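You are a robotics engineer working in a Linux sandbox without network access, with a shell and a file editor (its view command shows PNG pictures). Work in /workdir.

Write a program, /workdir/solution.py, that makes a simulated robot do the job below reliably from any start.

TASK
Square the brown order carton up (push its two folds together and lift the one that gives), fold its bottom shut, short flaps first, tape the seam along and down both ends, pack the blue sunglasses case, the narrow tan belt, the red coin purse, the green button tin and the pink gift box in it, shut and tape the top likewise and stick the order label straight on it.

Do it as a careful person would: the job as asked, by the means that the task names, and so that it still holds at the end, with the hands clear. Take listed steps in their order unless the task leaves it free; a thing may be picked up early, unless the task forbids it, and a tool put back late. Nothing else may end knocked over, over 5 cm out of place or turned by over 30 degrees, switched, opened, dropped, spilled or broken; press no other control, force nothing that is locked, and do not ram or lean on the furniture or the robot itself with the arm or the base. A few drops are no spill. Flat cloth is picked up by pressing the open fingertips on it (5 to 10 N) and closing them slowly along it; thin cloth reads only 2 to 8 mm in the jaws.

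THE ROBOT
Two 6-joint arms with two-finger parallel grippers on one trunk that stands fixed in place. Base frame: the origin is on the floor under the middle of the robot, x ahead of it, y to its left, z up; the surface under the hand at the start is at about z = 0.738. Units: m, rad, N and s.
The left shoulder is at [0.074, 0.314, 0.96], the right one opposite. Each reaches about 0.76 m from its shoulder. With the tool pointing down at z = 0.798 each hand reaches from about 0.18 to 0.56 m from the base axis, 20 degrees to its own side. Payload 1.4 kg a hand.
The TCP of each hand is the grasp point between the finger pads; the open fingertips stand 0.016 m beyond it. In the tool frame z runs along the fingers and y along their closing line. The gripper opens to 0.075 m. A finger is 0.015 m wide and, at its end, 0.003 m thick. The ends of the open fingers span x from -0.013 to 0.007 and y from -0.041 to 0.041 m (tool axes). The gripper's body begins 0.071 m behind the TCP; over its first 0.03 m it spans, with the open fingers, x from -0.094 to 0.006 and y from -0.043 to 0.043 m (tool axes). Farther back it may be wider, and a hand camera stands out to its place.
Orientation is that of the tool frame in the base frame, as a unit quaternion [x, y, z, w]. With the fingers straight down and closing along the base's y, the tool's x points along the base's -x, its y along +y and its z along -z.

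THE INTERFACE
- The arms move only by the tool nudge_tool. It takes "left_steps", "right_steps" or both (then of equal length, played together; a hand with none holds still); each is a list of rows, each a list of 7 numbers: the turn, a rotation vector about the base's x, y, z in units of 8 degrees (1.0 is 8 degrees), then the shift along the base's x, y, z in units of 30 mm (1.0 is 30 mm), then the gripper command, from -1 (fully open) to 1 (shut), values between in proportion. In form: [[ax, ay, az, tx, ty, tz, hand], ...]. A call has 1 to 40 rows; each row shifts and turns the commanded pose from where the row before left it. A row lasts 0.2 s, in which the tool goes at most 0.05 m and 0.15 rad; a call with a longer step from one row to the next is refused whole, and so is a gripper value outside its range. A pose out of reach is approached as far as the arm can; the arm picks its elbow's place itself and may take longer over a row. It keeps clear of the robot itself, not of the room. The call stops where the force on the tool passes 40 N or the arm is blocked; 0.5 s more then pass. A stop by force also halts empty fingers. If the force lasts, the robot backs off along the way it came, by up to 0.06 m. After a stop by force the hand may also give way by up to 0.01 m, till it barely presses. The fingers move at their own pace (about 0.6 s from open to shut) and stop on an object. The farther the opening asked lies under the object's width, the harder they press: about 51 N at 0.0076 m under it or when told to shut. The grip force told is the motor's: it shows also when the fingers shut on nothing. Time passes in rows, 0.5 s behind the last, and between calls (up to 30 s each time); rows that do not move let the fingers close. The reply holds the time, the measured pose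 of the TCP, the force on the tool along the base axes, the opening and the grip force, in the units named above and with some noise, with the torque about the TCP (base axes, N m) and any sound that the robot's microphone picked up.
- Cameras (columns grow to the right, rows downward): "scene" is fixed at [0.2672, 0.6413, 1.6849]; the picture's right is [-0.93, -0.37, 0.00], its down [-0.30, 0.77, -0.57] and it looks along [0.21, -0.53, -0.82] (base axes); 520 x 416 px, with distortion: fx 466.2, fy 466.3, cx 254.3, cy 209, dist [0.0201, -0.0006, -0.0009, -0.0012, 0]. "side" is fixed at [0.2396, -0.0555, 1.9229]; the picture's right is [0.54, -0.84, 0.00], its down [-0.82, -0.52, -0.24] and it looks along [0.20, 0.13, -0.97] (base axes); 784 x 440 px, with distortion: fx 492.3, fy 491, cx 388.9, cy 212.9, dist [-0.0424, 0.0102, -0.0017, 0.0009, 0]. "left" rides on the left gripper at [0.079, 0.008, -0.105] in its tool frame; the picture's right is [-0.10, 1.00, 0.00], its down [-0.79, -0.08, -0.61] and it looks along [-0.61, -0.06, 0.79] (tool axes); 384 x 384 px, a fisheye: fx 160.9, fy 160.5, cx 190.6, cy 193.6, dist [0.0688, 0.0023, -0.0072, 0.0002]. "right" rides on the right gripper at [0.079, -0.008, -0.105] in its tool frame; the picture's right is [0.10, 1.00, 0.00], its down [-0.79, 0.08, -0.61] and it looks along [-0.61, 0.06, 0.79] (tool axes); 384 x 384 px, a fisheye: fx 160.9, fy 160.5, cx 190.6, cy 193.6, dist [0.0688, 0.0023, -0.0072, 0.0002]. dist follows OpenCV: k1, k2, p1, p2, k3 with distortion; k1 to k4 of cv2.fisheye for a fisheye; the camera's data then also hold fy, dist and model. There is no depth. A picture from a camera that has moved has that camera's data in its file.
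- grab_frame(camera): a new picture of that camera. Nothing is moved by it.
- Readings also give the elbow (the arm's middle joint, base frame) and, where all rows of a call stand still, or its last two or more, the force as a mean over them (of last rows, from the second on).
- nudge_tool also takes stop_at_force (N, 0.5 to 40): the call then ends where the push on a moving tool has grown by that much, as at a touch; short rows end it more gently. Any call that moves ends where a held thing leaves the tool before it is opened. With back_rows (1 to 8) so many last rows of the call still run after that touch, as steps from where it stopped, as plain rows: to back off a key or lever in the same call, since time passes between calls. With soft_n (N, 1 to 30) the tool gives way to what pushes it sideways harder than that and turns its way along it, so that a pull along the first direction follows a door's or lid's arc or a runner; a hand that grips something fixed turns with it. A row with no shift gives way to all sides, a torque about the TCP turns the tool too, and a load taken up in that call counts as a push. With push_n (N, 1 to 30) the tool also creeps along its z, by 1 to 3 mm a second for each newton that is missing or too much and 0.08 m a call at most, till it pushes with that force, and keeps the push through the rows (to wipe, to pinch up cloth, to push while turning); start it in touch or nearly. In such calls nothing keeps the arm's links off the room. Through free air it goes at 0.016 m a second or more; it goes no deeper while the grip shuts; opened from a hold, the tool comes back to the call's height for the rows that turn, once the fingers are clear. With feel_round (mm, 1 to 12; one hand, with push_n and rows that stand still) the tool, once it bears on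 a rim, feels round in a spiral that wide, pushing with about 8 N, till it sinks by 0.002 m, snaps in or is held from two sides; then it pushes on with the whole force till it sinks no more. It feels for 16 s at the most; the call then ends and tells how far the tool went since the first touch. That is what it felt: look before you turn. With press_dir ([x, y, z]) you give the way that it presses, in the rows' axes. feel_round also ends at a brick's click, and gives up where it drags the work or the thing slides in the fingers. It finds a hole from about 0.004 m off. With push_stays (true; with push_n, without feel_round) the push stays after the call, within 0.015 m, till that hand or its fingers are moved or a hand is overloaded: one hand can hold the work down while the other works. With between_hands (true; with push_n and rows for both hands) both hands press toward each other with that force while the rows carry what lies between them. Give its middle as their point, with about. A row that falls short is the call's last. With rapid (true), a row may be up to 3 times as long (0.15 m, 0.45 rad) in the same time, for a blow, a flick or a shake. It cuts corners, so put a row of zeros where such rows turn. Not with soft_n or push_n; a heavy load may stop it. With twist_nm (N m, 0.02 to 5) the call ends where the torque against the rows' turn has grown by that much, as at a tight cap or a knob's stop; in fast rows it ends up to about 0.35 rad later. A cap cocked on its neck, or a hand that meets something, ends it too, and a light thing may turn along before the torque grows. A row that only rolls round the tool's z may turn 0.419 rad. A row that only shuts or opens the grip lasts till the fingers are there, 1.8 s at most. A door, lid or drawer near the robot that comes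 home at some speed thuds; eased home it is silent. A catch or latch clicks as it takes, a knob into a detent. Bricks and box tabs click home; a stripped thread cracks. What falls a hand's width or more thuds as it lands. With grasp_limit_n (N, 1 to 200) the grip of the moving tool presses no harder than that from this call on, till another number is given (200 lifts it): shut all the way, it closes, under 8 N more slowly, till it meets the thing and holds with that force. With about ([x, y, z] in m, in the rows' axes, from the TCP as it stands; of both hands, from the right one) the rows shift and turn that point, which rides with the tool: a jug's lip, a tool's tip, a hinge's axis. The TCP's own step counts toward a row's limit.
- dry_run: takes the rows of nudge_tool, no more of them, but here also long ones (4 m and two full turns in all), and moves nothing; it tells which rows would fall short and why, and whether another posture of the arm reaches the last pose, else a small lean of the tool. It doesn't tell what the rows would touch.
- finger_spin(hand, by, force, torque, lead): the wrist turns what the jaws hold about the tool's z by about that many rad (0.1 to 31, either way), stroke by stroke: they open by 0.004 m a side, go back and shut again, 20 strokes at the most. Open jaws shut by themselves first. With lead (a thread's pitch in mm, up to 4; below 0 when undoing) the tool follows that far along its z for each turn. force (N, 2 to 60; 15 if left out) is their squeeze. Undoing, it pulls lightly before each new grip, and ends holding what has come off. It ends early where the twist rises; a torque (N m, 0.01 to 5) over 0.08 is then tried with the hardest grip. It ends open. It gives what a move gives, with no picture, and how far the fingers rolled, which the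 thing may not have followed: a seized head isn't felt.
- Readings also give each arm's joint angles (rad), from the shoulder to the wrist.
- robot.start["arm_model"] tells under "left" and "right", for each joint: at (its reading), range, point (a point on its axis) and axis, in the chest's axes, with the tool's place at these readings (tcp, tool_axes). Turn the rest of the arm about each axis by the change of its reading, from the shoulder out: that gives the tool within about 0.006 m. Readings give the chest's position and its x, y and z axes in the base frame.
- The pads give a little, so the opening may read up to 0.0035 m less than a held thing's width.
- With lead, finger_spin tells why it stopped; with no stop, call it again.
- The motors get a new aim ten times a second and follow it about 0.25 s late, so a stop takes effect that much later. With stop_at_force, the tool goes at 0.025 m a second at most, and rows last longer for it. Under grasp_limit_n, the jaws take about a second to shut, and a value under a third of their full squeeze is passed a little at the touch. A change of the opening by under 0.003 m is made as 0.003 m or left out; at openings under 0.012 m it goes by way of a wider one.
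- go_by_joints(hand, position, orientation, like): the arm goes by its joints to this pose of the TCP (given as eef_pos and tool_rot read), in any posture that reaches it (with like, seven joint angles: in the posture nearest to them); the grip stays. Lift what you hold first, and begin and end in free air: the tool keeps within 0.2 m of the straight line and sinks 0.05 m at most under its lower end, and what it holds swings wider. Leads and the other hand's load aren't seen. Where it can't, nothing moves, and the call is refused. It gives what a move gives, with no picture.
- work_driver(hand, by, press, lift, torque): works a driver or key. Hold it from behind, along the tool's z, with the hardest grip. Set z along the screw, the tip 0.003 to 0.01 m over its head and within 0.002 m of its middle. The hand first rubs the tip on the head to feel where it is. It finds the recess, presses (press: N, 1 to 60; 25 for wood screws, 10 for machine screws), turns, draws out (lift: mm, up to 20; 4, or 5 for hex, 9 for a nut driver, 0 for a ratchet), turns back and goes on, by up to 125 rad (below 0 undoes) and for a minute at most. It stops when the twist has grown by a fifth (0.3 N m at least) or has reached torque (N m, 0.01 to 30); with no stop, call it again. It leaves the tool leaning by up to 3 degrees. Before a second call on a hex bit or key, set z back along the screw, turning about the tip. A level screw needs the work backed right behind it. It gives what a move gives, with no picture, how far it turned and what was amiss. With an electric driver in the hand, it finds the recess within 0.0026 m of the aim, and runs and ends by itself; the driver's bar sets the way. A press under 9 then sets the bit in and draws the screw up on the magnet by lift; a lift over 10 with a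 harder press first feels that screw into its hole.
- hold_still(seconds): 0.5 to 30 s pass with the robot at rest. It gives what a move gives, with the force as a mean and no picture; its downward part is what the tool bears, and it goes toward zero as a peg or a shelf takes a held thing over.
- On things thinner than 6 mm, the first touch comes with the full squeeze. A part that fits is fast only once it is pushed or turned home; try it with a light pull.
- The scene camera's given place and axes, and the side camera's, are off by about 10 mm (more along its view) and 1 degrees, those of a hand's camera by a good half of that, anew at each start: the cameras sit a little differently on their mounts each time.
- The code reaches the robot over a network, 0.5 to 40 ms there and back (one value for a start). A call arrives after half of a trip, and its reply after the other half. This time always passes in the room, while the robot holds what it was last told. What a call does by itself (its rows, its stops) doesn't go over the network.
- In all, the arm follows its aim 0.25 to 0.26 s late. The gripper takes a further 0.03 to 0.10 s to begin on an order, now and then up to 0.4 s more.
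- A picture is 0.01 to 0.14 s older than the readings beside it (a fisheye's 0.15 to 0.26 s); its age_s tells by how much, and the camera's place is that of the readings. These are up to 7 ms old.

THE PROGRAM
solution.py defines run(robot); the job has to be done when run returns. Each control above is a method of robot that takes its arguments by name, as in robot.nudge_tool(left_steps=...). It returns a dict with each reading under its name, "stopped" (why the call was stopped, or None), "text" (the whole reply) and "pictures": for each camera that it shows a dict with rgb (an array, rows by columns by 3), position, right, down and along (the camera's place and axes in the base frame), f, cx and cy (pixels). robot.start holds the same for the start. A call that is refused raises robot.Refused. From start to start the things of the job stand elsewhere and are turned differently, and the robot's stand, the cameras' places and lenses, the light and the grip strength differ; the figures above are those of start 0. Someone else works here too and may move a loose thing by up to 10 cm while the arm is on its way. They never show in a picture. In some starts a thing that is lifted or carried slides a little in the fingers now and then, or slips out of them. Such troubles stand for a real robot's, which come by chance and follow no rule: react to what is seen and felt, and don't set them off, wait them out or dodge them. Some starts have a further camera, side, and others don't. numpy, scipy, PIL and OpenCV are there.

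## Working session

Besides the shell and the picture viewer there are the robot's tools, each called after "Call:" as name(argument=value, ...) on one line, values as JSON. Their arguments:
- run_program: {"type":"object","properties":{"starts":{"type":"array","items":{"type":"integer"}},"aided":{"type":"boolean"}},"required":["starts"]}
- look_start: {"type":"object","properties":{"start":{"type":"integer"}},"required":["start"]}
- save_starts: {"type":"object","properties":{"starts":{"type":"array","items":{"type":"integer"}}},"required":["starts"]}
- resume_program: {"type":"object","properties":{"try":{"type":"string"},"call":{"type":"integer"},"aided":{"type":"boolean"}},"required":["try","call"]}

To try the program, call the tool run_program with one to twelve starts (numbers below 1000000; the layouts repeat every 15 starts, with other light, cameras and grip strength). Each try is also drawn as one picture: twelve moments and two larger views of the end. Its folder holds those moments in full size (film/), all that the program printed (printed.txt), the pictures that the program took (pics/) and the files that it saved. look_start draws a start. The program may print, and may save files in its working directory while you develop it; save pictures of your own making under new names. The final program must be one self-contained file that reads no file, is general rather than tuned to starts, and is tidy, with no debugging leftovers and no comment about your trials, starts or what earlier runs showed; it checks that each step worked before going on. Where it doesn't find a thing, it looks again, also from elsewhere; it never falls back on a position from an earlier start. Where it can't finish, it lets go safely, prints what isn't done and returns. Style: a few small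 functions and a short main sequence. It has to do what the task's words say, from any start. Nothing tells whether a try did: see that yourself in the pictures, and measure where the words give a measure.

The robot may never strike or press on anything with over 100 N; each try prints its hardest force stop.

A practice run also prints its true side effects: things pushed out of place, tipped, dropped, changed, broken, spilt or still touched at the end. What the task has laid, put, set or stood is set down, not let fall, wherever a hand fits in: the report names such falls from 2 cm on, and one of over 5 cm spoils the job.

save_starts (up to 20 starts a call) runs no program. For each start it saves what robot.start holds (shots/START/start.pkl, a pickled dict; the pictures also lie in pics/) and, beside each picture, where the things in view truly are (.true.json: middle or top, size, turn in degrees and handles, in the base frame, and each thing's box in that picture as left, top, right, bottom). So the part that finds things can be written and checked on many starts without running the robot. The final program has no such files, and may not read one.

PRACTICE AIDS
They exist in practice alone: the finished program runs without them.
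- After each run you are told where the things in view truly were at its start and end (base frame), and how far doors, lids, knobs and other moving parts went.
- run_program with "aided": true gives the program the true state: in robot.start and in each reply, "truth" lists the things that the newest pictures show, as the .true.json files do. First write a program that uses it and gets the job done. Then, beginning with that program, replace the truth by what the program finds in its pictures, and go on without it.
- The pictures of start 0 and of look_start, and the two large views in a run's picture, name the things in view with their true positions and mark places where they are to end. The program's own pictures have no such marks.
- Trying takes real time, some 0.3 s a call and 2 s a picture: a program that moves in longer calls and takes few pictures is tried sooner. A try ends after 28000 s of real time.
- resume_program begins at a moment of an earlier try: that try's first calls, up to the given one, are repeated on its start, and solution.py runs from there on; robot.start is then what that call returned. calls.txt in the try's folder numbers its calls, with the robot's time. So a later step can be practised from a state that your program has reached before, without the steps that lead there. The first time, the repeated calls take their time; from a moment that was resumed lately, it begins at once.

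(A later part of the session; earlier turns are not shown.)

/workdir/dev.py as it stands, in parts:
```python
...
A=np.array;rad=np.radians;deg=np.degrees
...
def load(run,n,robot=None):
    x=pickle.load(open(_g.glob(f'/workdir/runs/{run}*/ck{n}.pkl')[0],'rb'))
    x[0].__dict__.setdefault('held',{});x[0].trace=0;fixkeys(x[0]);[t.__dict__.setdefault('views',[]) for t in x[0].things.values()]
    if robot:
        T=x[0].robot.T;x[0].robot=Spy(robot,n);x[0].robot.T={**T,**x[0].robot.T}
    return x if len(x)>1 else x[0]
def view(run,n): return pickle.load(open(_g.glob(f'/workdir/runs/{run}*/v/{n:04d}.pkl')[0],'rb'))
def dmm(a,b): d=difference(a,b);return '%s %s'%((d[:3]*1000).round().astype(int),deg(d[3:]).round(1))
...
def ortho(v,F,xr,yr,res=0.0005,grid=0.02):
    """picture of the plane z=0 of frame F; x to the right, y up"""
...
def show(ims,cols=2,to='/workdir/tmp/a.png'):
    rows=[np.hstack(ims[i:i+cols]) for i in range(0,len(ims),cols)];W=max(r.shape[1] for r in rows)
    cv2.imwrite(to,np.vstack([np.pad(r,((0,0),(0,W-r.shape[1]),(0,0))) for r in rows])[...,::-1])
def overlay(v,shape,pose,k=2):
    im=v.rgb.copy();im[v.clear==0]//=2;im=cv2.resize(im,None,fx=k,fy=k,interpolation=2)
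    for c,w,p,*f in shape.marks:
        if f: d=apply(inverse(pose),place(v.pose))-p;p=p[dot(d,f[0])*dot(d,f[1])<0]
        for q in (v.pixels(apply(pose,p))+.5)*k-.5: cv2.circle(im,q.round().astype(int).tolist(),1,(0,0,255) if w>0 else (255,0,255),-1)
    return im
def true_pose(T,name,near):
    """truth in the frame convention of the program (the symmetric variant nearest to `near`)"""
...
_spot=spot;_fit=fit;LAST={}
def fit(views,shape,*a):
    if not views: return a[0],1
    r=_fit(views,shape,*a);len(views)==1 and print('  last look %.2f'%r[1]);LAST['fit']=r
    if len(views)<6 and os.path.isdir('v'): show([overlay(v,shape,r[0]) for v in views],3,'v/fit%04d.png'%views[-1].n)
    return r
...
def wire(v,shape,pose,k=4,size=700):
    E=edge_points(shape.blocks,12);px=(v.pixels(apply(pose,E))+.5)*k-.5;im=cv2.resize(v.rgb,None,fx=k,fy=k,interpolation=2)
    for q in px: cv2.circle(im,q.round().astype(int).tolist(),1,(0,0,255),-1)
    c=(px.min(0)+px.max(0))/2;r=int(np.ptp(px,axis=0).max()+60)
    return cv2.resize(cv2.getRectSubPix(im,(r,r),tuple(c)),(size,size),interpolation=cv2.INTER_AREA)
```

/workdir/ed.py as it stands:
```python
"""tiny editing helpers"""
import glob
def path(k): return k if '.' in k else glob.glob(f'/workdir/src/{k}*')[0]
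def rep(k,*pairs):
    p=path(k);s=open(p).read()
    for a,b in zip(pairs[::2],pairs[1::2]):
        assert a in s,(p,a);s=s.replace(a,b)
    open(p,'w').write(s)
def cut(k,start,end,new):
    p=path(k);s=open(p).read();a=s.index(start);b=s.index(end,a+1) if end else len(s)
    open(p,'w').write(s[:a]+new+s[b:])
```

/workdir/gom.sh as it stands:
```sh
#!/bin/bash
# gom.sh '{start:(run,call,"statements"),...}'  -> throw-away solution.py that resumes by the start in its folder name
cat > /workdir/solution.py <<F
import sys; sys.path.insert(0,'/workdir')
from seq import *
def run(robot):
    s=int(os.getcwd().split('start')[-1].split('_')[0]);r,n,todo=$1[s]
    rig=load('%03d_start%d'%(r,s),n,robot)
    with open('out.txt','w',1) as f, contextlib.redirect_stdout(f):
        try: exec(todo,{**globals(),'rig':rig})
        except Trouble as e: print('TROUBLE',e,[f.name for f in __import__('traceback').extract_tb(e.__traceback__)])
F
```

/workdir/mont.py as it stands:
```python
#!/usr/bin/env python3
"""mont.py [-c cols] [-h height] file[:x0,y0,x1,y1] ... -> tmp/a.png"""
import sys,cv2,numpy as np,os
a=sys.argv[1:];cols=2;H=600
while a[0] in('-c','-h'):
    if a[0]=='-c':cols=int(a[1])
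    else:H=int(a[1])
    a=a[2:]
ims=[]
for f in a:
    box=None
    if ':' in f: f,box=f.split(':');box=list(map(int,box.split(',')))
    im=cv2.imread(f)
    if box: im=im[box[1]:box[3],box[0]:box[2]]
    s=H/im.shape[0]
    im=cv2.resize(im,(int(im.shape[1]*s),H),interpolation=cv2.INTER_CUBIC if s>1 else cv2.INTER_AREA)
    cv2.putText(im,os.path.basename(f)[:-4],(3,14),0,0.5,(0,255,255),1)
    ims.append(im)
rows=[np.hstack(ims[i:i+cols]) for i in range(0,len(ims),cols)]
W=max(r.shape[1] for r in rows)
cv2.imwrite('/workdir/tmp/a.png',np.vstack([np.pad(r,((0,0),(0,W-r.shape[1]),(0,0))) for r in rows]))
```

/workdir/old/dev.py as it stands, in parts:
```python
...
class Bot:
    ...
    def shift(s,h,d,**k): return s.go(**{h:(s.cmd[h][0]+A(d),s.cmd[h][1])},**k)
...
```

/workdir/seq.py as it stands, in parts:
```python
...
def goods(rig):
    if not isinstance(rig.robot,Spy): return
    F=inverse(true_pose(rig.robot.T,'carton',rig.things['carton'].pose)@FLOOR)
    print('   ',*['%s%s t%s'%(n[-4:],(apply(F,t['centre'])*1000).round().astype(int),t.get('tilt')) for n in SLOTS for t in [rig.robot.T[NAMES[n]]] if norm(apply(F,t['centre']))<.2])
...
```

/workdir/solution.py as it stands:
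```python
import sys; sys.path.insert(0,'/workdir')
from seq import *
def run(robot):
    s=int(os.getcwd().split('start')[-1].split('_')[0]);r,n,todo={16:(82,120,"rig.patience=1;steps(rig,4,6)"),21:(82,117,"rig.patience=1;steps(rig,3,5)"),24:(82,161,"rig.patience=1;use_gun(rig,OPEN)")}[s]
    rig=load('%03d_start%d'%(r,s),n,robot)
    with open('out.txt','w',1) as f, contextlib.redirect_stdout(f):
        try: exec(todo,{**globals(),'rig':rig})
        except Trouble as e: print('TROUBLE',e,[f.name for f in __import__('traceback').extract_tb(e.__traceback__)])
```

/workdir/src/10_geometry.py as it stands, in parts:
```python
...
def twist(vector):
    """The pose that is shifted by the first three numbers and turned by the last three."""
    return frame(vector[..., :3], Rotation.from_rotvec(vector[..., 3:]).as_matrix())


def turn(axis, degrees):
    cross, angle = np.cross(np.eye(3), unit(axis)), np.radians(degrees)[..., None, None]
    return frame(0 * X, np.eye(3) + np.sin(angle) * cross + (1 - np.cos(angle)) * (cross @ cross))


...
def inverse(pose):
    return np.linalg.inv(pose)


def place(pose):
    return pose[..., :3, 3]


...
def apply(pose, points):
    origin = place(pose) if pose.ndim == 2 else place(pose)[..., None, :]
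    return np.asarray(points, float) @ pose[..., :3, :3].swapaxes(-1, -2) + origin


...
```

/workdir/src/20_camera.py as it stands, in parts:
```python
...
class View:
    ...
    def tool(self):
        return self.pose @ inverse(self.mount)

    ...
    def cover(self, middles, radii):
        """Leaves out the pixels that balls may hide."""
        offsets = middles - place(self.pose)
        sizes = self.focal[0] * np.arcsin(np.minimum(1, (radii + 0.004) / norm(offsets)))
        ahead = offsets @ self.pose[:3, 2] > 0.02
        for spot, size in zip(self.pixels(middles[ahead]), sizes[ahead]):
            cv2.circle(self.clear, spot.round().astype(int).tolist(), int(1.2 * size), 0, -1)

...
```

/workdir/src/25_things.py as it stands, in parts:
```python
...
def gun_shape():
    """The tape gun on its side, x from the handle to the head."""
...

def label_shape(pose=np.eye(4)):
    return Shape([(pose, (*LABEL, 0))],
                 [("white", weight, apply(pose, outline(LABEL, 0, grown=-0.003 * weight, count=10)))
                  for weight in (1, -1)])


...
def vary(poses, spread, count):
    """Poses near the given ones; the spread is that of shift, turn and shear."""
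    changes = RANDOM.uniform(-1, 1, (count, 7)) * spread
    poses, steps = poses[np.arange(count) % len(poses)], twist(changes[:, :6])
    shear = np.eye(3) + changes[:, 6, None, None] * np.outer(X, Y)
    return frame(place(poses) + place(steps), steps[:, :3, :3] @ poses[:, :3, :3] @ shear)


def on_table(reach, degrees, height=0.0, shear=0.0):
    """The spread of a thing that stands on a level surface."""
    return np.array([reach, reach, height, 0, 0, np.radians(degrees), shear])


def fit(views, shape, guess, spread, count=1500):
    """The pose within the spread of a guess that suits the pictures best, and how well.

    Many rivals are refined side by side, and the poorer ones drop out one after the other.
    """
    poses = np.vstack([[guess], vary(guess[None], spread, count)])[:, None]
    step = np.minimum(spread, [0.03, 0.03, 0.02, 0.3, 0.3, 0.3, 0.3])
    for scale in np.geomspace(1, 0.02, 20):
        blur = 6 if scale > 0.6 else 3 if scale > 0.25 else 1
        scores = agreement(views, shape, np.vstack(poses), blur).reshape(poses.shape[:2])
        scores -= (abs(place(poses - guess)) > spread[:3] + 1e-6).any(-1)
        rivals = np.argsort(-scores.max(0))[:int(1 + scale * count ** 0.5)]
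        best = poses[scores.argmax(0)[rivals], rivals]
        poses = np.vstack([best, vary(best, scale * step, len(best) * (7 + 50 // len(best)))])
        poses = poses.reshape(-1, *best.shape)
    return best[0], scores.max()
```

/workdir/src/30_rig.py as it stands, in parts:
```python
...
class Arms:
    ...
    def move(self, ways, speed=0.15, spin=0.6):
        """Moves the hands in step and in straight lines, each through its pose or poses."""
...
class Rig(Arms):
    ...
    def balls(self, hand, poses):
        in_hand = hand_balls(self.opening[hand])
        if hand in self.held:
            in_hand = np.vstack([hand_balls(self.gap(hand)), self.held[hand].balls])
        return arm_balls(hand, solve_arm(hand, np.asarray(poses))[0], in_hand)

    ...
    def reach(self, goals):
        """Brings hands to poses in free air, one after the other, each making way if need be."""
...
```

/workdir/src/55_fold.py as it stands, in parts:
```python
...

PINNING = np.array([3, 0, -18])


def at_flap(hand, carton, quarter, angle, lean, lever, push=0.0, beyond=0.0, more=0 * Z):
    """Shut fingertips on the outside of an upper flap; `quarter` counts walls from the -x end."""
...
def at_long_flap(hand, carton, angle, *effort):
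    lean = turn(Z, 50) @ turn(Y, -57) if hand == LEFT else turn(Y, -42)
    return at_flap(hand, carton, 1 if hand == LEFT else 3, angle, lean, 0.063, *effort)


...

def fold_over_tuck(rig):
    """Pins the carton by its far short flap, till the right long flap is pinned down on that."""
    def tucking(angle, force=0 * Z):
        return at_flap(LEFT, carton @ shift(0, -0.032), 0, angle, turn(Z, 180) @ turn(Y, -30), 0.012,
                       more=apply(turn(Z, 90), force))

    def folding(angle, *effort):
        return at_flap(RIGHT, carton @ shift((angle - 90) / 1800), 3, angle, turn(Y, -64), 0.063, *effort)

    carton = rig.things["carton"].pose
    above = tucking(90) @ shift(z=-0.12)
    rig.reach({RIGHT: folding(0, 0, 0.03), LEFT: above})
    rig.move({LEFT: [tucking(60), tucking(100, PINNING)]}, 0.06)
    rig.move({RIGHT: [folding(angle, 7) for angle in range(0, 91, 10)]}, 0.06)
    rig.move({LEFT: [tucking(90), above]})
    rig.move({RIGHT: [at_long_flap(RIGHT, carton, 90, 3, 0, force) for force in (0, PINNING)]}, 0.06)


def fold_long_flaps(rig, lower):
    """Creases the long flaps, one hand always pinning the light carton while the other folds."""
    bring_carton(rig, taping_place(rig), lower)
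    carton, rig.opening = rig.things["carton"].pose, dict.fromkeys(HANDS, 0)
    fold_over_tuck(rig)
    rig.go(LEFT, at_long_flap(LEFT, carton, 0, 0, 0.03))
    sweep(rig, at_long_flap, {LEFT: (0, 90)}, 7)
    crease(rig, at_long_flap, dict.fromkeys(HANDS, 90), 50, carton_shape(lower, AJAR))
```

Call:
resume_program(try="082_start24", call=161, aided=true)

```text
start 24: the program ran to its end; ended at 440 s after 75 calls; force stops 0; side effects: none; picture: runs/083_start24/film.png
truly, at the start (base frame, m): brown order carton middle [0.434, 0.182, 0.743], turned -58.0 degrees; blue sunglasses case middle [0.631, 0.539, 0.762], turned -95.0 degrees; brown order carton inside top [0.397, 0.158, 0.83], turned -58.0 degrees; narrow tan belt middle [0.719, 0.577, 0.759], turned -98.0 degrees; red coin purse middle [0.54, 0.512, 0.757], turned -93.0 degrees; green button tin middle [0.705, 0.478, 0.757], turned -78.0 degrees; pink gift box middle [0.554, 0.606, 0.76], turned -104.0 degrees; order label middle [0.37, -0.442, 0.816], turned -81.0 degrees; brown order carton front bottom flap middle [0.355, 0.132, 0.743], turned to 0.0 degrees (shut 90.0, open 0.0); brown order carton left bottom flap middle [0.339, 0.164, 0.75], turned to 0.0 degrees (shut 90.0, open 0.0); brown order carton back bottom flap middle [0.446, -0.011, 0.753], turned to 0.0 degrees (shut 90.0, open 0.0); brown order carton left wall middle [0.415, 0.212, 0.75], turned to 2.0 degrees (shut 90.0, open 0.0); brown order carton back wall middle [0.525, 0.039, 0.753], turned to 178.0 degrees (shut 90.0, open 0.0); brown order carton left top flap middle [0.492, 0.26, 0.75], turned to 0.0 degrees (shut 90.0, open 0.0); brown order carton front top flap middle [0.514, 0.232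, 0.743], turned to 0.0 degrees (shut 90.0, open 0.0); brown order carton back top flap middle [0.604, 0.089, 0.753], turned to 0.0 degrees (shut 90.0, open 0.0)
truly, at the end (base frame, m): brown order carton middle [0.827, -0.274, 0.878], turned 123.0 degrees; blue sunglasses case middle [0.631, 0.539, 0.762], turned -95.0 degrees; brown order carton inside top [0.755, -0.321, 0.922], turned 123.0 degrees; narrow tan belt middle [0.719, 0.577, 0.759], turned -98.0 degrees; red coin purse middle [0.54, 0.512, 0.757], turned -93.0 degrees; green button tin middle [0.705, 0.478, 0.757], turned -78.0 degrees; pink gift box middle [0.554, 0.606, 0.76], turned -104.0 degrees; order label middle [0.37, -0.442, 0.816], turned -81.0 degrees; red tape gun middle [0.474, -0.271, 0.77], turned -53.0 degrees; label feeder middle [0.396, -0.437, 0.779], turned -81.0 degrees; brown order carton right wall middle [0.686, -0.217, 0.878], turned to 87.8 degrees (shut 90.0, open 0.0); brown order carton right top flap middle [0.687, -0.217, 0.788], turned to 1.4 degrees (shut 90.0, open 0.0); brown order carton back wall middle [0.678, -0.363, 0.878], turned to 92.2 degrees (shut 90.0, open 0.0); brown order carton back top flap middle [0.675, -0.366, 0.784], turned to -5.1 degrees (shut 90.0, open 0.0); brown order carton right bottom flap middle [0.708, -0.254, 0.925], turned to 88.9 degrees (shut 90.0, open 0.0); brown order carton back bottom flap middle [0.707, -0.344, 0.954], turned to 53.4 degrees (shut 90.0, open 0.0)
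truly, parts that move: brown order carton front bottom flap turns from 90 (shut) to 0 (open) degrees: 0 at the start, 0 to 90.3 on the way, 52 at the end; brown order carton left bottom flap turns from 90 (shut) to 0 (open) degrees: 0 at the start, 0 to 147.1 on the way, 89.5 at the end; brown order carton back bottom flap turns from 90 (shut) to 0 (open) degrees: 0 at the start, 0 to 90.3 on the way, 53.4 at the end; brown order carton left wall turns from 90 (shut) to 0 (open) degrees: 2 at the start, 2 to 135 on the way, 90.3 at the end; brown order carton back wall turns from 90 (shut) to 0 (open) degrees: 178 at the start, 45 to 178 on the way, 92.2 at the end; brown order carton left top flap turns from 90 (shut) to 0 (open) degrees: 0 at the start, 0 to 0 on the way, -0 at the end; brown order carton front top flap turns from 90 (shut) to 0 (open) degrees: 0 at the start, -0.4 to 2.3 on the way, -0.3 at the end; brown order carton back top flap turns from 90 (shut) to 0 (open) degrees: 0 at the start, -5.1 to 1.3 on the way, -5.1 at the end
```

Call:
resume_program(try="082_start16", call=120, aided=true)

```text
start 16: the program ran to its end; ended at 316 s after 40 calls; force stops 0; side effects: none; picture: runs/084_start16/film.png
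truly, at the start (base frame, m): blue sunglasses case middle [0.58, 0.314, 0.77], turned 55.0 degrees; brown order carton inside top [0.42, 0.014, 0.838], turned -122.0 degrees; narrow tan belt middle [0.485, 0.326, 0.767], turned 52.0 degrees; red coin purse middle [0.672, 0.293, 0.765], turned 57.0 degrees; green button tin middle [0.547, 0.404, 0.765], turned 72.0 degrees; pink gift box middle [0.614, 0.218, 0.769], turned 46.0 degrees; order label middle [0.454, -0.646, 0.825], turned -74.0 degrees; brown order carton back bottom flap middle [0.288, -0.104, 0.761], turned to 0.0 degrees (shut 90.0, open 0.0); brown order carton right bottom flap middle [0.273, -0.136, 0.754], turned to -0.0 degrees (shut 90.0, open 0.0); brown order carton back wall middle [0.368, -0.154, 0.761], turned to 178.0 degrees (shut 90.0, open 0.0); brown order carton front bottom flap middle [0.378, 0.04, 0.751], turned to 0.0 degrees (shut 90.0, open 0.0); brown order carton left bottom flap middle [0.4, 0.068, 0.758], turned to 0.0 degrees (shut 90.0, open 0.0); brown order carton back top flap middle [0.447, -0.203, 0.761], turned to 0.0 degrees (shut 90.0, open 0.0); brown order carton left wall middle [0.476, 0.02, 0.758], turned to 2.0 degrees (shut 90.0, open 0.0); brown order carton front top flap middle [0.537, -0.059, 0.751], turned to 0.0 degrees (shut 90.0, open 0.0); brown order carton left top flap middle [0.552, -0.027, 0.758], turned to 0.0 degrees (shut 90.0, open 0.0)
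truly, at the end (base frame, m): brown order carton middle [0.434, 0.01, 0.886], turned -36.0 degrees; blue sunglasses case middle [0.58, 0.314, 0.77], turned 55.0 degrees; brown order carton inside top [0.485, 0.08, 0.93], turned -36.0 degrees; narrow tan belt middle [0.485, 0.326, 0.767], turned 52.0 degrees; red coin purse middle [0.672, 0.293, 0.765], turned 57.0 degrees; green button tin middle [0.547, 0.404, 0.765], turned 72.0 degrees; pink gift box middle [0.614, 0.218, 0.769], turned 46.0 degrees; order label middle [0.454, -0.646, 0.825], turned -74.0 degrees; brown order carton front bottom flap middle [0.435, 0.011, 0.98], turned to 1.5 degrees (shut 90.0, open 0.0); brown order carton left bottom flap middle [0.423, 0.123, 0.929], turned to 94.2 degrees (shut 90.0, open 0.0); brown order carton back bottom flap middle [0.541, 0.147, 0.98], turned to -0.0 degrees (shut 90.0, open 0.0); brown order carton right bottom flap middle [0.552, 0.033, 0.931], turned to 92.5 degrees (shut 90.0, open 0.0); brown order carton left wall middle [0.389, 0.15, 0.886], turned to 87.7 degrees (shut 90.0, open 0.0); brown order carton back wall middle [0.541, 0.147, 0.886], turned to 92.3 degrees (shut 90.0, open 0.0); brown order carton right wall middle [0.586, 0.007, 0.886], turned to 87.7 degrees (shut 90.0, open 0.0); brown order carton front top flap middle [0.434, 0.009, 0.792], turned to -0.9 degrees (shut 90.0, open 0.0)
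truly, parts that move: brown order carton back bottom flap turns from 90 (shut) to 0 (open) degrees: 0 at the start, 0 to 0 on the way, -0 at the end; brown order carton right bottom flap turns from 90 (shut) to 0 (open) degrees: -0 at the start, -0 to 151.9 on the way, 92.5 at the end; brown order carton back wall turns from 90 (shut) to 0 (open) degrees: 178 at the start, 45 to 178 on the way, 92.3 at the end; brown order carton front bottom flap turns from 90 (shut) to 0 (open) degrees: 0 at the start, 0 to 5 on the way, 1.5 at the end; brown order carton left bottom flap turns from 90 (shut) to 0 (open) degrees: 0 at the start, 0 to 154.6 on the way, 94.2 at the end; brown order carton back top flap turns from 90 (shut) to 0 (open) degrees: 0 at the start, 0 to 1.5 on the way, 1.5 at the end; brown order carton left wall turns from 90 (shut) to 0 (open) degrees: 2 at the start, 2 to 135 on the way, 87.7 at the end; brown order carton front top flap turns from 90 (shut) to 0 (open) degrees: 0 at the start, -0.9 to 0.2 on the way, -0.9 at the end
```

```bash
cd /workdir && cut -c1-200 runs/084*/out.txt; ./py tmp/l.py 084_start16 138 152; cut -c1-160 runs/083*/out.txt; ls runs/083*/v | grep -v pkl | tr '\n' ' '
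```

```text
STEP 4 folding the long bottom flaps
  see 126 carton 0.78  [0.405 0.011] 91 skew -2 moved 1 err [-1  0 -1] [ 0.  -0.   1.4]
  see 137 carton 0.68  [0.438 0.014] 153 skew -2 moved 7 err [ 0  1 -1] [0.  0.  1.2]
  see 148 carton 0.70  [0.44  0.022] 159 skew 2 moved 2 err [ 0  1 -1] [0.  0.  2.5]
  short [25, 40]
TROUBLE 159 a flap has not gone down ['fold_long_flaps', 'crease']
159   state L[-1  0 -1] R[ 0  0 -1] | lbf=94 lw=87 rbf=92 [0.434, 0.01, 0.886] -36.0 90 
GAVE UP 
  see 167 carton 0.73  [0.438 0.014] 161 skew 2 moved 1 err [-2  1 -1] [0.  0.  3.6]
  see 173 tape gun 0.80  [ 0.42  -0.274] -3  moved 3 err [-6 -3  0] [0.  0.  1.6]
  last look 0.75
  see 176 tape gun 0.77  [ 0.421 -0.274] -3  moved 1 err [-5 -3  0] [0.  0.  1.2]
  see 189 tape gun 0.85  [ 0.465 -0.273] -55  moved 2 err [-4  1  0] [ 0.   0.  -1.1]
  last look 0.96
  see 192 tape gun 0.88  [ 0.465 -0.272] -54  moved 1 err [-4  2  0] [ 0.   0.  -0.1]
  # 227 ['heard: rip']
  # 228 ['heard: rip']
  # 230 ['heard: snap']
0164.png 0167.png 0170.png 0173.png 0176.png 0186.png 0189.png 0192.png 0200.png 0201.png 0204.png 0205.png fit0167.png fit0173.png fit0176.png fit0189.png fit0192.png Traceback (most recent call last):
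  File "/workdir/tmp/l.py", line 5, in <module>
    cks=sorted(int(os.path.basename(f)[2:-4]) for f in glob.glob(f'runs/{run}/ck*.pkl'));rig=load(run,max(c for c in cks if c<=max(a,cks[0])))
                                                                                                      ~~~^^^^^^^^^^^^^^^^^^^^^^^^^^^^^^^^^^^^
ValueError: max() iterable argument is empty
```

```bash
cd /workdir && sed -i 's/^    with open(.out.txt.,.w.,1) as f, contextlib.redirect_stdout(f):$/&\n        save(rig)/' gom.sh && cp runs/082_start16/ck120.pkl runs/084_start16/; cp runs/082_start24/ck161.pkl runs/083_start24/; ./py tmp/l.py 084_start16 149 159;  ./py tmp/l.py 083_start24 198 240 g; ./py mont.py -c 2 -h 600 runs/083*/v/020[0145].png
```

```text
149 L[129 -175 72] F[1 1 -1] R[-54 119 60] F[-2 -1 1] lbf=94 lw=87 rbf=92 | C [0 0 1] [0 0 -1]
150 L[-45 -35 103] F[-1 1 2] R[-54 119 60] F[-1 -1 0] lbf=94 lw=87 rbf=92 | C [0 0 1] [0 0 -1]
151 L[-82 -29 -31] F[0 0 3] R[-54 119 60] F[-1 1 0] lbf=94 rbf=123 | C [6 0 1] [0 0 -1]
152 L[-75 -31 -35] F[1 -2 3] R[5 35 -14] F[0 0 1] lbf=94 rbf=119 | C [-4 -53 1] [0 0 -19]
153 L[-46 -36 100] F[1 0 -2] R[5 35 -14] F[0 1 1] lbf=94 lw=91 rbf=92 | C [-21 -50 1] [0 0 -18]
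154 L[-46 -36 100] F[0 -2 -2] R[10 48 -24] F[0 2 4] fbf=5 lbf=94 lw=87 rbf=92 | C [-23 -63 1] [0 0 -16]
155 L[2 -127 61] F[-4 0 1] R[10 48 -25] F[0 1 4] fbf=4 lbf=94 lw=87 rbf=92 | C [-23 -63 1] [0 0 -15]
156 L[16 -31 -11] F[0 -1 2] R[10 48 -25] F[-1 1 4] fbf=4 lbf=99 lw=87 rbf=92 | C [-23 -63 1] [0 0 -15]
158 L[1 -45 42] F[0 1 -1] R[-2 38 39] F[0 -1 0] lbf=94 lw=87 rbf=92 | C [-24 -68 1] [0 0 -15]
159 L[1 -66 65] F[1 0 -1] R[-3 58 61] F[0 0 -1] lbf=94 lw=87 rbf=92 | C [-24 -68 1] [0 0 -15]
198 L[60 0 81] F[0 0 0] R[-163 1 -16] F[0 0 -3] bbf=52 fbf=51 lw=87 rbf=88 | C [-2 0 1] [0 0 -4]
202 L[60 0 81] F[-1 0 1] R[-162 -1 50] F[-3 -2 -1] bbf=52 fbf=51 lw=87 rbf=88 | C [-2 0 1] [0 0 -4]
206 L[60 0 81] F[-1 1 0] R[-166 0 -16] F[0 0 -4] bbf=52 fbf=51 lw=87 rbf=88 | C [-2 0 1] [0 0 -4]
207 L[64 1 -2] F[3 -2 19] R[-165 0 -17] F[3 2 -5] lw=87 | C [-2 2 1] [0 0 -3]
208 L[64 1 -2] F[2 -1 19] R[-153 2 -75] F[-4 -2 -3] lw=87 | C [-2 2 1] [0 0 -4]
209 L[64 0 -2] F[1 -1 18] R[-139 -2 -74] F[-7 -3 -3] lw=87 | C [-2 2 1] [0 0 -4]
210 L[62 0 -1] F[5 -1 21] R[-127 -2 -75] F[-11 0 -3] lw=87 | C [-1 2 1] [0 0 -4]
211 L[62 0 -1] F[5 -1 20] R[-125 0 -15] F[-8 2 -6] lw=87 | C [-1 2 1] [0 0 -4]
212 L[64 0 -3] F[3 0 18] R[-136 2 -5] F[1 3 -6] lw=87 | C [-1 2 1] [0 0 -4]
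213 L[65 1 -3] F[2 1 19] R[-129 0 15] F[0 -1 -5] lw=87 | C [-1 2 1] [0 0 -4]
214 L[65 1 -3] F[1 -1 20] R[-110 -3 17] F[-4 -1 1] lw=87 | C [-1 2 1] [0 0 -4]
215 L[65 1 -3] F[2 -1 19] R[-105 -1 14] F[-3 -2 7] lw=87 | C [-1 2 1] [0 0 -4]
216 L[65 1 -3] F[1 -1 20] R[-56 -1 14] F[-2 -1 8] lw=87 | C [-1 2 1] [0 0 -4]
217 L[96 0 51] F[0 -1 -1] R[-53 -3 14] F[-2 -1 6] fbf=53 lw=87 | C [-1 4 1] [0 0 -4]
218 L[233 -363 157] F[1 1 0] R[-53 -3 14] F[-3 -1 6] fbf=53 lw=87 | C [-2 3 1] [0 0 -4]
219 L[233 -363 157] F[0 0 0] R[10 2 13] F[0 -1 7] fbf=53 lw=87 | C [-1 2 1] [0 0 -4]
220 L[233 -363 157] F[-2 0 0] R[63 3 11] F[-1 -1 4] fbf=53 lw=87 | C [-2 0 1] [0 0 -4]
221 L[-34 -42 41] F[1 0 -1] R[64 4 11] F[0 0 3] fbf=53 lw=87 | C [-2 0 1] [0 0 -4]
222 L[-30 -45 -4] F[0 0 21] R[64 4 11] F[-1 1 4] fbf=53 lw=87 | C [-1 0 1] [0 0 -3]
223 L[-30 -45 -4] F[0 -1 19] R[102 4 12] F[-1 1 4] fbf=52 lw=87 | C [-1 0 1] [0 0 -3]
224 L[-30 -45 -4] F[0 0 18] R[121 -1 15] F[0 2 -3] fbf=52 lw=87 | C [-1 0 1] [0 0 -4]
225 L[-30 -45 -4] F[1 0 19] R[139 -1 7] F[0 -1 -3] fbf=52 lw=87 | C [-1 0 1] [0 0 -4]
226 L[-29 -44 -4] F[1 0 19] R[135 -1 -10] F[2 1 -3] fbf=52 lw=87 | C [-2 1 1] [0 0 -4]
227 L[-28 -42 -4] F[-2 1 18] R[122 3 -12] F[8 -1 -2] fbf=52 lw=92 | C [-9 2 1] [0 0 -3]
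228 L[-28 -42 -4] F[-3 0 18] R[123 2 -78] F[8 0 -3] fbf=52 lw=92 | C [-9 2 1] [0 0 -3]
229 L[-30 -42 -4] F[-1 -1 21] R[132 -2 -84] F[0 1 -3] fbf=52 lw=92 | C [-9 2 1] [0 0 -3]
230 L[-30 -42 -4] F[-1 0 20] R[192 -3 43] F[0 2 -5] fbf=52 lw=92 | C [-9 2 1] [0 0 -3]
231 L[-33 -38 48] F[4 1 -2] R[192 -3 43] F[0 1 -5] bbf=53 fbf=52 rbf=88 | C [-9 10 1] [0 0 -2]
232 L[-32 -38 48] F[4 0 -1] R[-216 380 -90] F[1 0 -3] bbf=53 btf=-5 rbf=88 | C [-399 208 1] [0 0 -38]
233 L[-32 -38 48] F[5 0 -1] R[-213 381 -140] F[0 0 -3] bbf=53 btf=-5 rbf=88 | C [-399 208 1] [0 0 -38]
234 L[-32 -38 48] F[4 -1 -1] R[-208 378 -163] F[2 0 5] bbf=53 btf=-5 rbf=88 | C [-399 208 1] [0 0 -38]
235 L[-32 -38 48] F[3 1 -1] R[-212 378 -159] F[1 2 1] bbf=53 btf=-5 rbf=88 | C [-399 208 1] [0 0 -38]
236 L[-32 -38 48] F[4 0 -2] R[-196 366 -83] F[-1 -1 -2] bbf=53 btf=-5 rbf=88 | C [-399 208 1] [0 0 -38]
```

View /workdir/tmp/a.png

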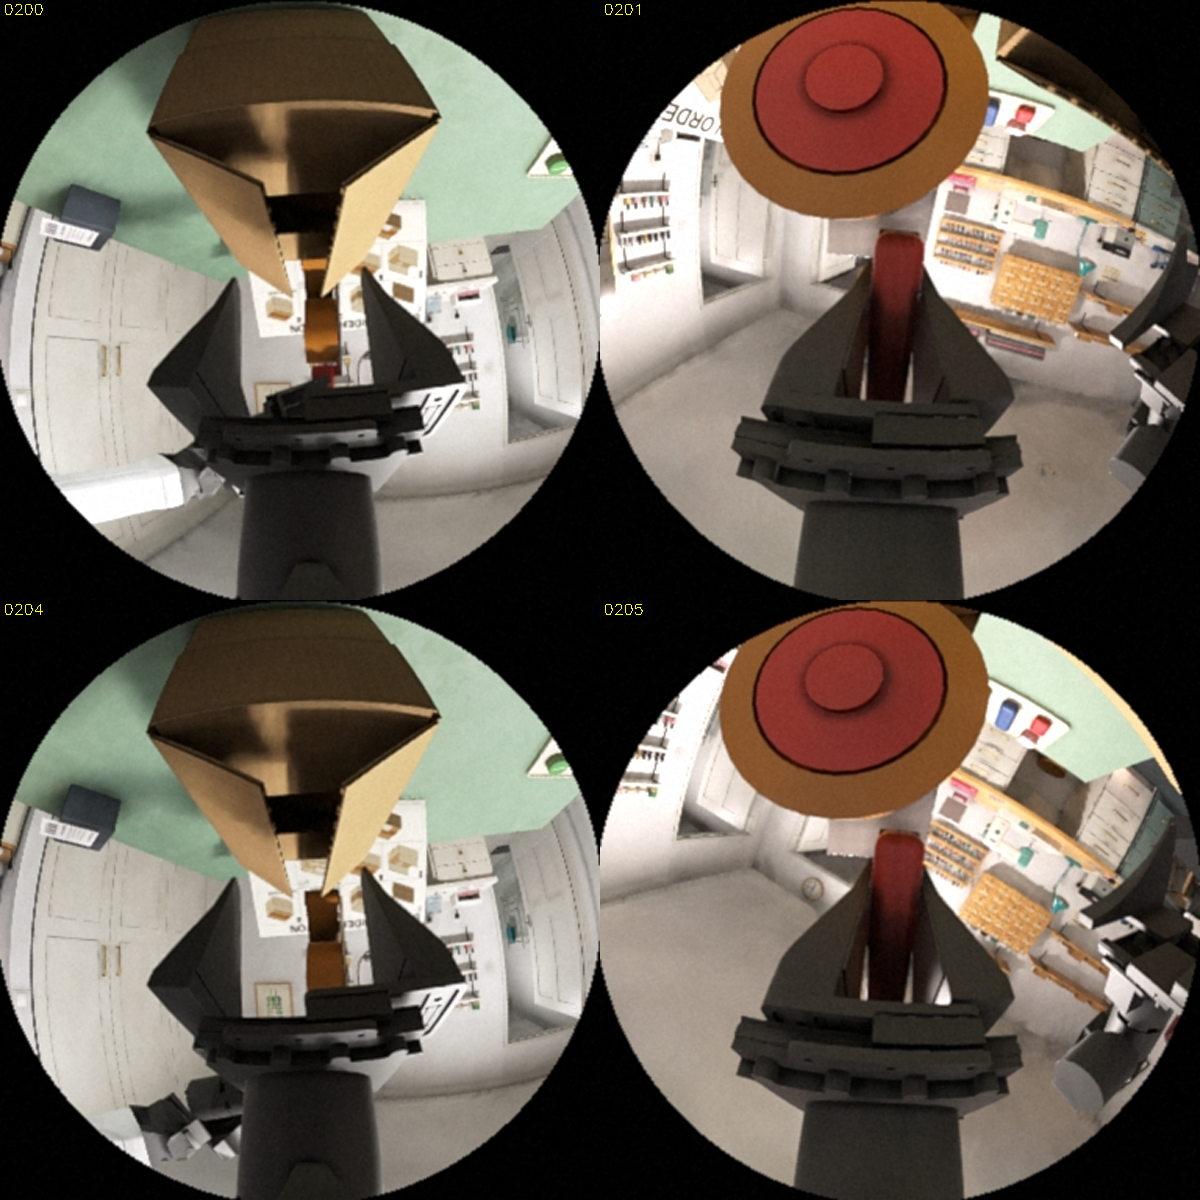

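```bash
cd /workdir && ./py - <<'E'
from ed import *
rep('55','''    rig.move({LEFT: [tucking(90), above]})
    rig.move({RIGHT: [at_long_flap(RIGHT, carton, 90, 3, 0, force) for force in (0, PINNING)]}, 0.06)
''','''    rig.move({LEFT: [tucking(90), above]})


def fold_against_brace(rig):
    """Folds the right long flap while the left hand backs the other one, too low to bend it."""
    def poses(angle, push=0, beyond=0.0):
        return (at_flap(LEFT, carton, 1, 0, LEANS[LEFT], 0.035, 0.8 * push * np.cos(np.radians(angle)), beyond),
                at_long_flap(RIGHT, carton, angle, push, beyond))

    carton = rig.things["carton"].pose
    rig.reach(dict(zip(HANDS, poses(0, 0, 0.03))))
    way = [poses(0), *(poses(angle, 7) for angle in range(0, 91, 10))]
    rig.move(dict(zip(HANDS, zip(*way))), 0.05)
''','''"""Pins the carton by its far short flap, till the right long flap is pinned down on that."""''','''"""Folds the right long flap while the left hand pins the far short one down on the goods."""''',
'''    fold_over_tuck(rig)
''','''    (fold_against_brace if lower == OPEN else fold_over_tuck)(rig)
    rig.move({RIGHT: [at_long_flap(RIGHT, carton, 90, 3, 0, force) for force in (0, PINNING)]}, 0.06)
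''','''    lean = turn(Z, 50) @ turn(Y, -57) if hand == LEFT else turn(Y, -42)
    return at_flap(hand, carton, 1 if hand == LEFT else 3, angle, lean, 0.063, *effort)''','''    return at_flap(hand, carton, 1 if hand == LEFT else 3, angle, LEANS[hand], 0.063, *effort)''',
'PINNING = np.array([3, 0, -18])\n','PINNING = np.array([3, 0, -18])\nLEANS = {LEFT: turn(Z, 50) @ turn(Y, -57), RIGHT: turn(Y, -42)}\n')
cut('25','    poses, steps = poses[np.arange','\n\ndef fit','''    shear = np.eye(4) + changes[:, 6, None, None] * np.outer((1, 0, 0, 0), (0, 1, 0, 0))
    return poses[np.arange(count) % len(poses)] @ twist(changes[:, :6]) @ shear
''')
E
./py - <<'E'
from dev import *
ims=[]
rig=load('083_start24',161)
for n in (200,204):
    v=view('083_start24',n);r=view('083_start24',n+1);G=r.tool@inverse(SECOND_GRIP)
    ims.append(wire(v,gun_shape(),G,6,500))
v=view('083_start24',189);G=view('083_start24',192).things['tape gun'].pose
ims.append(cv2.resize(ortho(v,G@shift(z=.024),(-.05,.2),(-.125,.125)),(500,500)))
v=view('083_start24',186)
ims.append(cv2.resize(ortho(v,G@shift(z=.024),(-.05,.2),(-.125,.125)),(500,500)))
show(ims,2)
E
```

```text
Traceback (most recent call last):
  File "<stdin>", line 1, in <module>
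  File "/workdir/dev.py", line 3, in <module>
    for _f in sorted(_g.glob('/workdir/src/[0-9]*.py')): exec(compile(open(_f).read(),_f,'exec'))
                                                         ~~~~^^^^^^^^^^^^^^^^^^^^^^^^^^^^^^^^^^^^
  File "/workdir/src/50_carton.py", line 5, in <module>
    SHOVED = on_table(0.11, 25, shear=0.25)
             ^^^^^^^^
NameError: name 'on_table' is not defined. Did you mean: 'map_table'?
```

View /workdir/tmp/a.png

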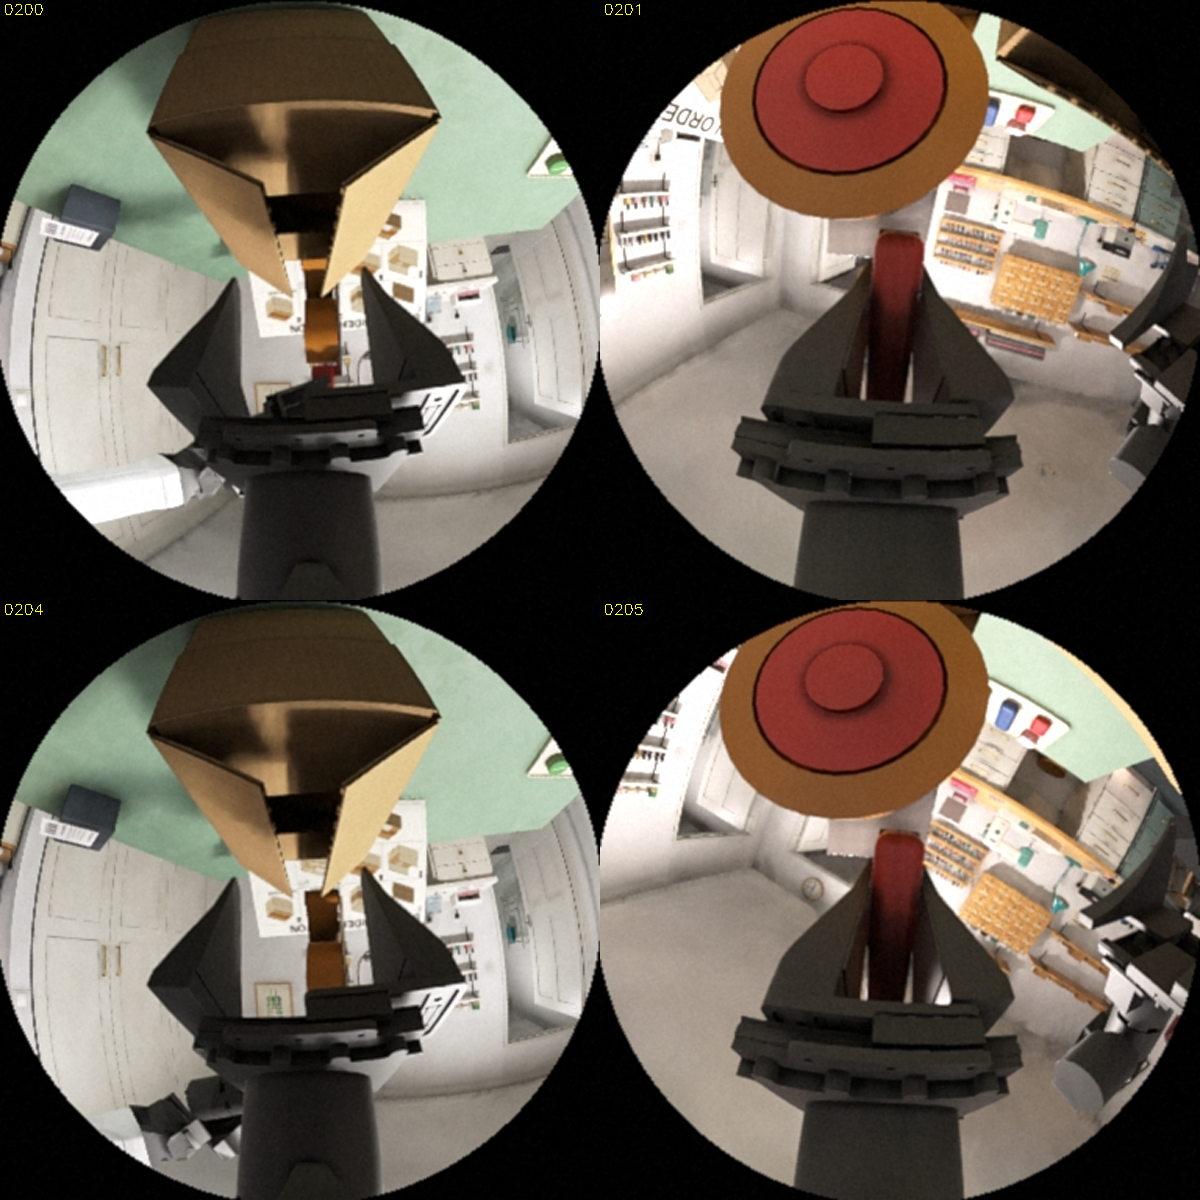

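```bash
cd /workdir && ./py - <<'E'
from ed import *
rep('25','\n\ndef fit(','''

def on_table(reach, degrees, height=0.0, shear=0.0):
    """The spread of a thing that stands on a level surface."""
    return np.array([reach, reach, height, 0, 0, np.radians(degrees), shear])


def fit(''','abs(place(poses - guess))','abs(place(inverse(guess) @ poses))','the spread is that of shift, turn and shear','the spread is that of shift, turn and shear in their own axes')
E
./py - <<'E'
from dev import *
ims=[]
rig=load('083_start24',161)
for n in (200,204):
    v=view('083_start24',n);r=view('083_start24',n+1);G=r.tool@inverse(SECOND_GRIP)
    ims.append(wire(v,gun_shape(),G,6,500))
v=view('083_start24',189);G=view('083_start24',192).things['tape gun'].pose
ims.append(cv2.resize(ortho(v,G@shift(z=.024),(-.05,.2),(-.125,.125)),(500,500)))
v=view('083_start24',186)
ims.append(cv2.resize(ortho(v,G@shift(z=.024),(-.05,.2),(-.125,.125)),(500,500)))
show(ims,2)
E
```

```text
(no output)
```

View /workdir/tmp/a.png

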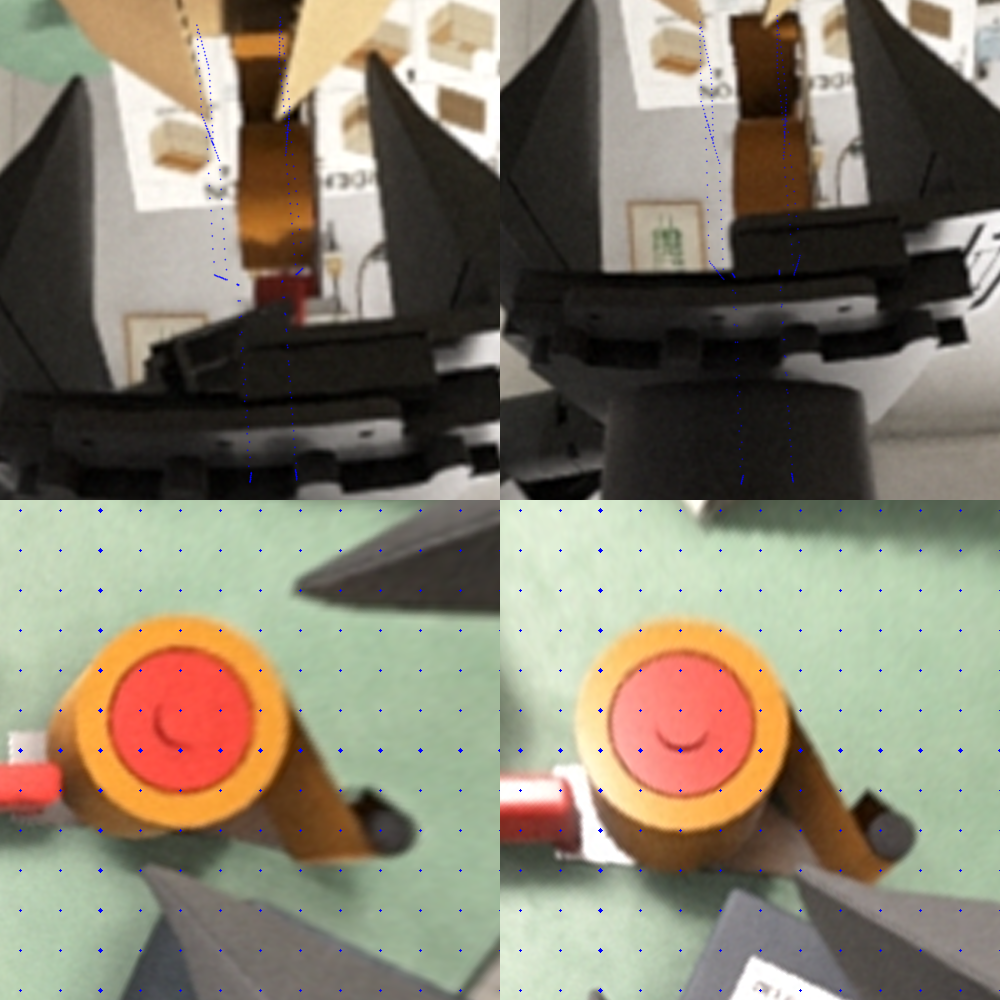

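```bash
cd /workdir && ./py - <<'E'
from ed import *
rep('25','def label_shape','''def tape_shape():
    """The gun's tape about the roller, as seen from ahead: up to the roll and round its front."""
    path = np.vstack([np.linspace((-0.012, -0.003, 0), (-0.05, 0.065, 0), 8),
                      place(inverse(ROLLER) @ ROLL @ turn(Z, np.arange(-150, -29, 15)) @ shift(0.051))])
    return Shape([], [("amber", weight, np.vstack([path + z * Z, path - z * Z]))
                      for weight, z in ((1, 0.021), (-1, 0.028))])


def label_shape''')
E
./py - <<'E'
from dev import *
import dev
ims=[]
rig=load('083_start24',161);old=[view('083_start24',n) for n in(164,167)]
for n in (200,204):
    v=view('083_start24',n);r=view('083_start24',n+1);G=r.tool@inverse(SECOND_GRIP)@ROLLER
    v.clear[:]=0;cv2.circle(v.clear,(192,192),185,1,-1);rig.opening[LEFT]=WIDE;v.cover(*rig.balls(LEFT,v.tool))
    P,s=dev._fit([v],tape_shape(),G,A([0,0,.035,0,.15,0,0]),300);print(s,dmm(np.eye(4),inverse(G)@P))
    c=v.things['carton'];T={}
    for w in old+[v]:T.update(w.truth)
    F=rig.gauge@true_pose(T,'carton',c.pose)
    for V in (old,[v],old+[v]):
      for sh in (0,.1):
        Q,s=dev._fit(V,c.shape,c.pose,on_table(.02,5,0,sh),300);print(len(V),sh,'%.2f'%s,(1000*apply(inverse(F)@Q,[[-END,0,0],[END,0,0]])).round().tolist(),'skew %.1f'%deg(Q[:3,0]@Q[:3,1]))
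    ims+=[overlay(v,tape_shape(),P)] if n==204 else [overlay(v,c.shape,Q)]
print({k:(t['centre'],t.get('now'),t.get('yaw')) for k,t in T.items() if 'wall' in k or k=='brown order carton'},dmm(np.eye(4),rig.gauge))
ims+=[overlay(v,c.shape,Q) for v in old]
show(ims,2)
E
```

```text
0.6331637495384975 [  0   0 -18] [ 0.   1.3 -0. ]
2 0 0.71 [[-119.0, -8.0, -1.0], [127.0, 6.0, -1.0]] skew 0.0
2 0.1 0.73 [[-121.0, -8.0, -1.0], [124.0, 7.0, -1.0]] skew 2.3
1 0 0.83 [[-125.0, -7.0, -1.0], [121.0, 6.0, -1.0]] skew 0.0
1 0.1 0.84 [[-124.0, -7.0, -1.0], [122.0, 6.0, -1.0]] skew 1.0
3 0 0.70 [[-120.0, -8.0, -1.0], [125.0, 6.0, -1.0]] skew 0.0
3 0.1 0.75 [[-123.0, -6.0, -1.0], [122.0, 2.0, -1.0]] skew 3.2
0.5937930778476944 [  0   0 -25] [0.  6.2 0. ]
2 0 0.71 [[-119.0, -8.0, -1.0], [127.0, 6.0, -1.0]] skew 0.0
2 0.1 0.73 [[-121.0, -8.0, -1.0], [125.0, 7.0, -1.0]] skew 2.2
1 0 0.82 [[-125.0, -9.0, -1.0], [120.0, 7.0, -1.0]] skew -0.0
1 0.1 0.84 [[-125.0, -7.0, -1.0], [121.0, 5.0, -1.0]] skew 2.1
3 0 0.70 [[-120.0, -7.0, -1.0], [125.0, 6.0, -1.0]] skew 0.0
3 0.1 0.75 [[-124.0, -7.0, -1.0], [122.0, 5.0, -1.0]] skew 3.0
{'brown order carton': ([0.413, -0.067, 0.878], None, -23.0), 'left wall': ([0.337, 0.059, 0.878], 87.7, None), 'back wall': ([0.486, 0.091, 0.878], 92.3, None)} [-9 -2 -1] [0.  0.  0.5]
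```

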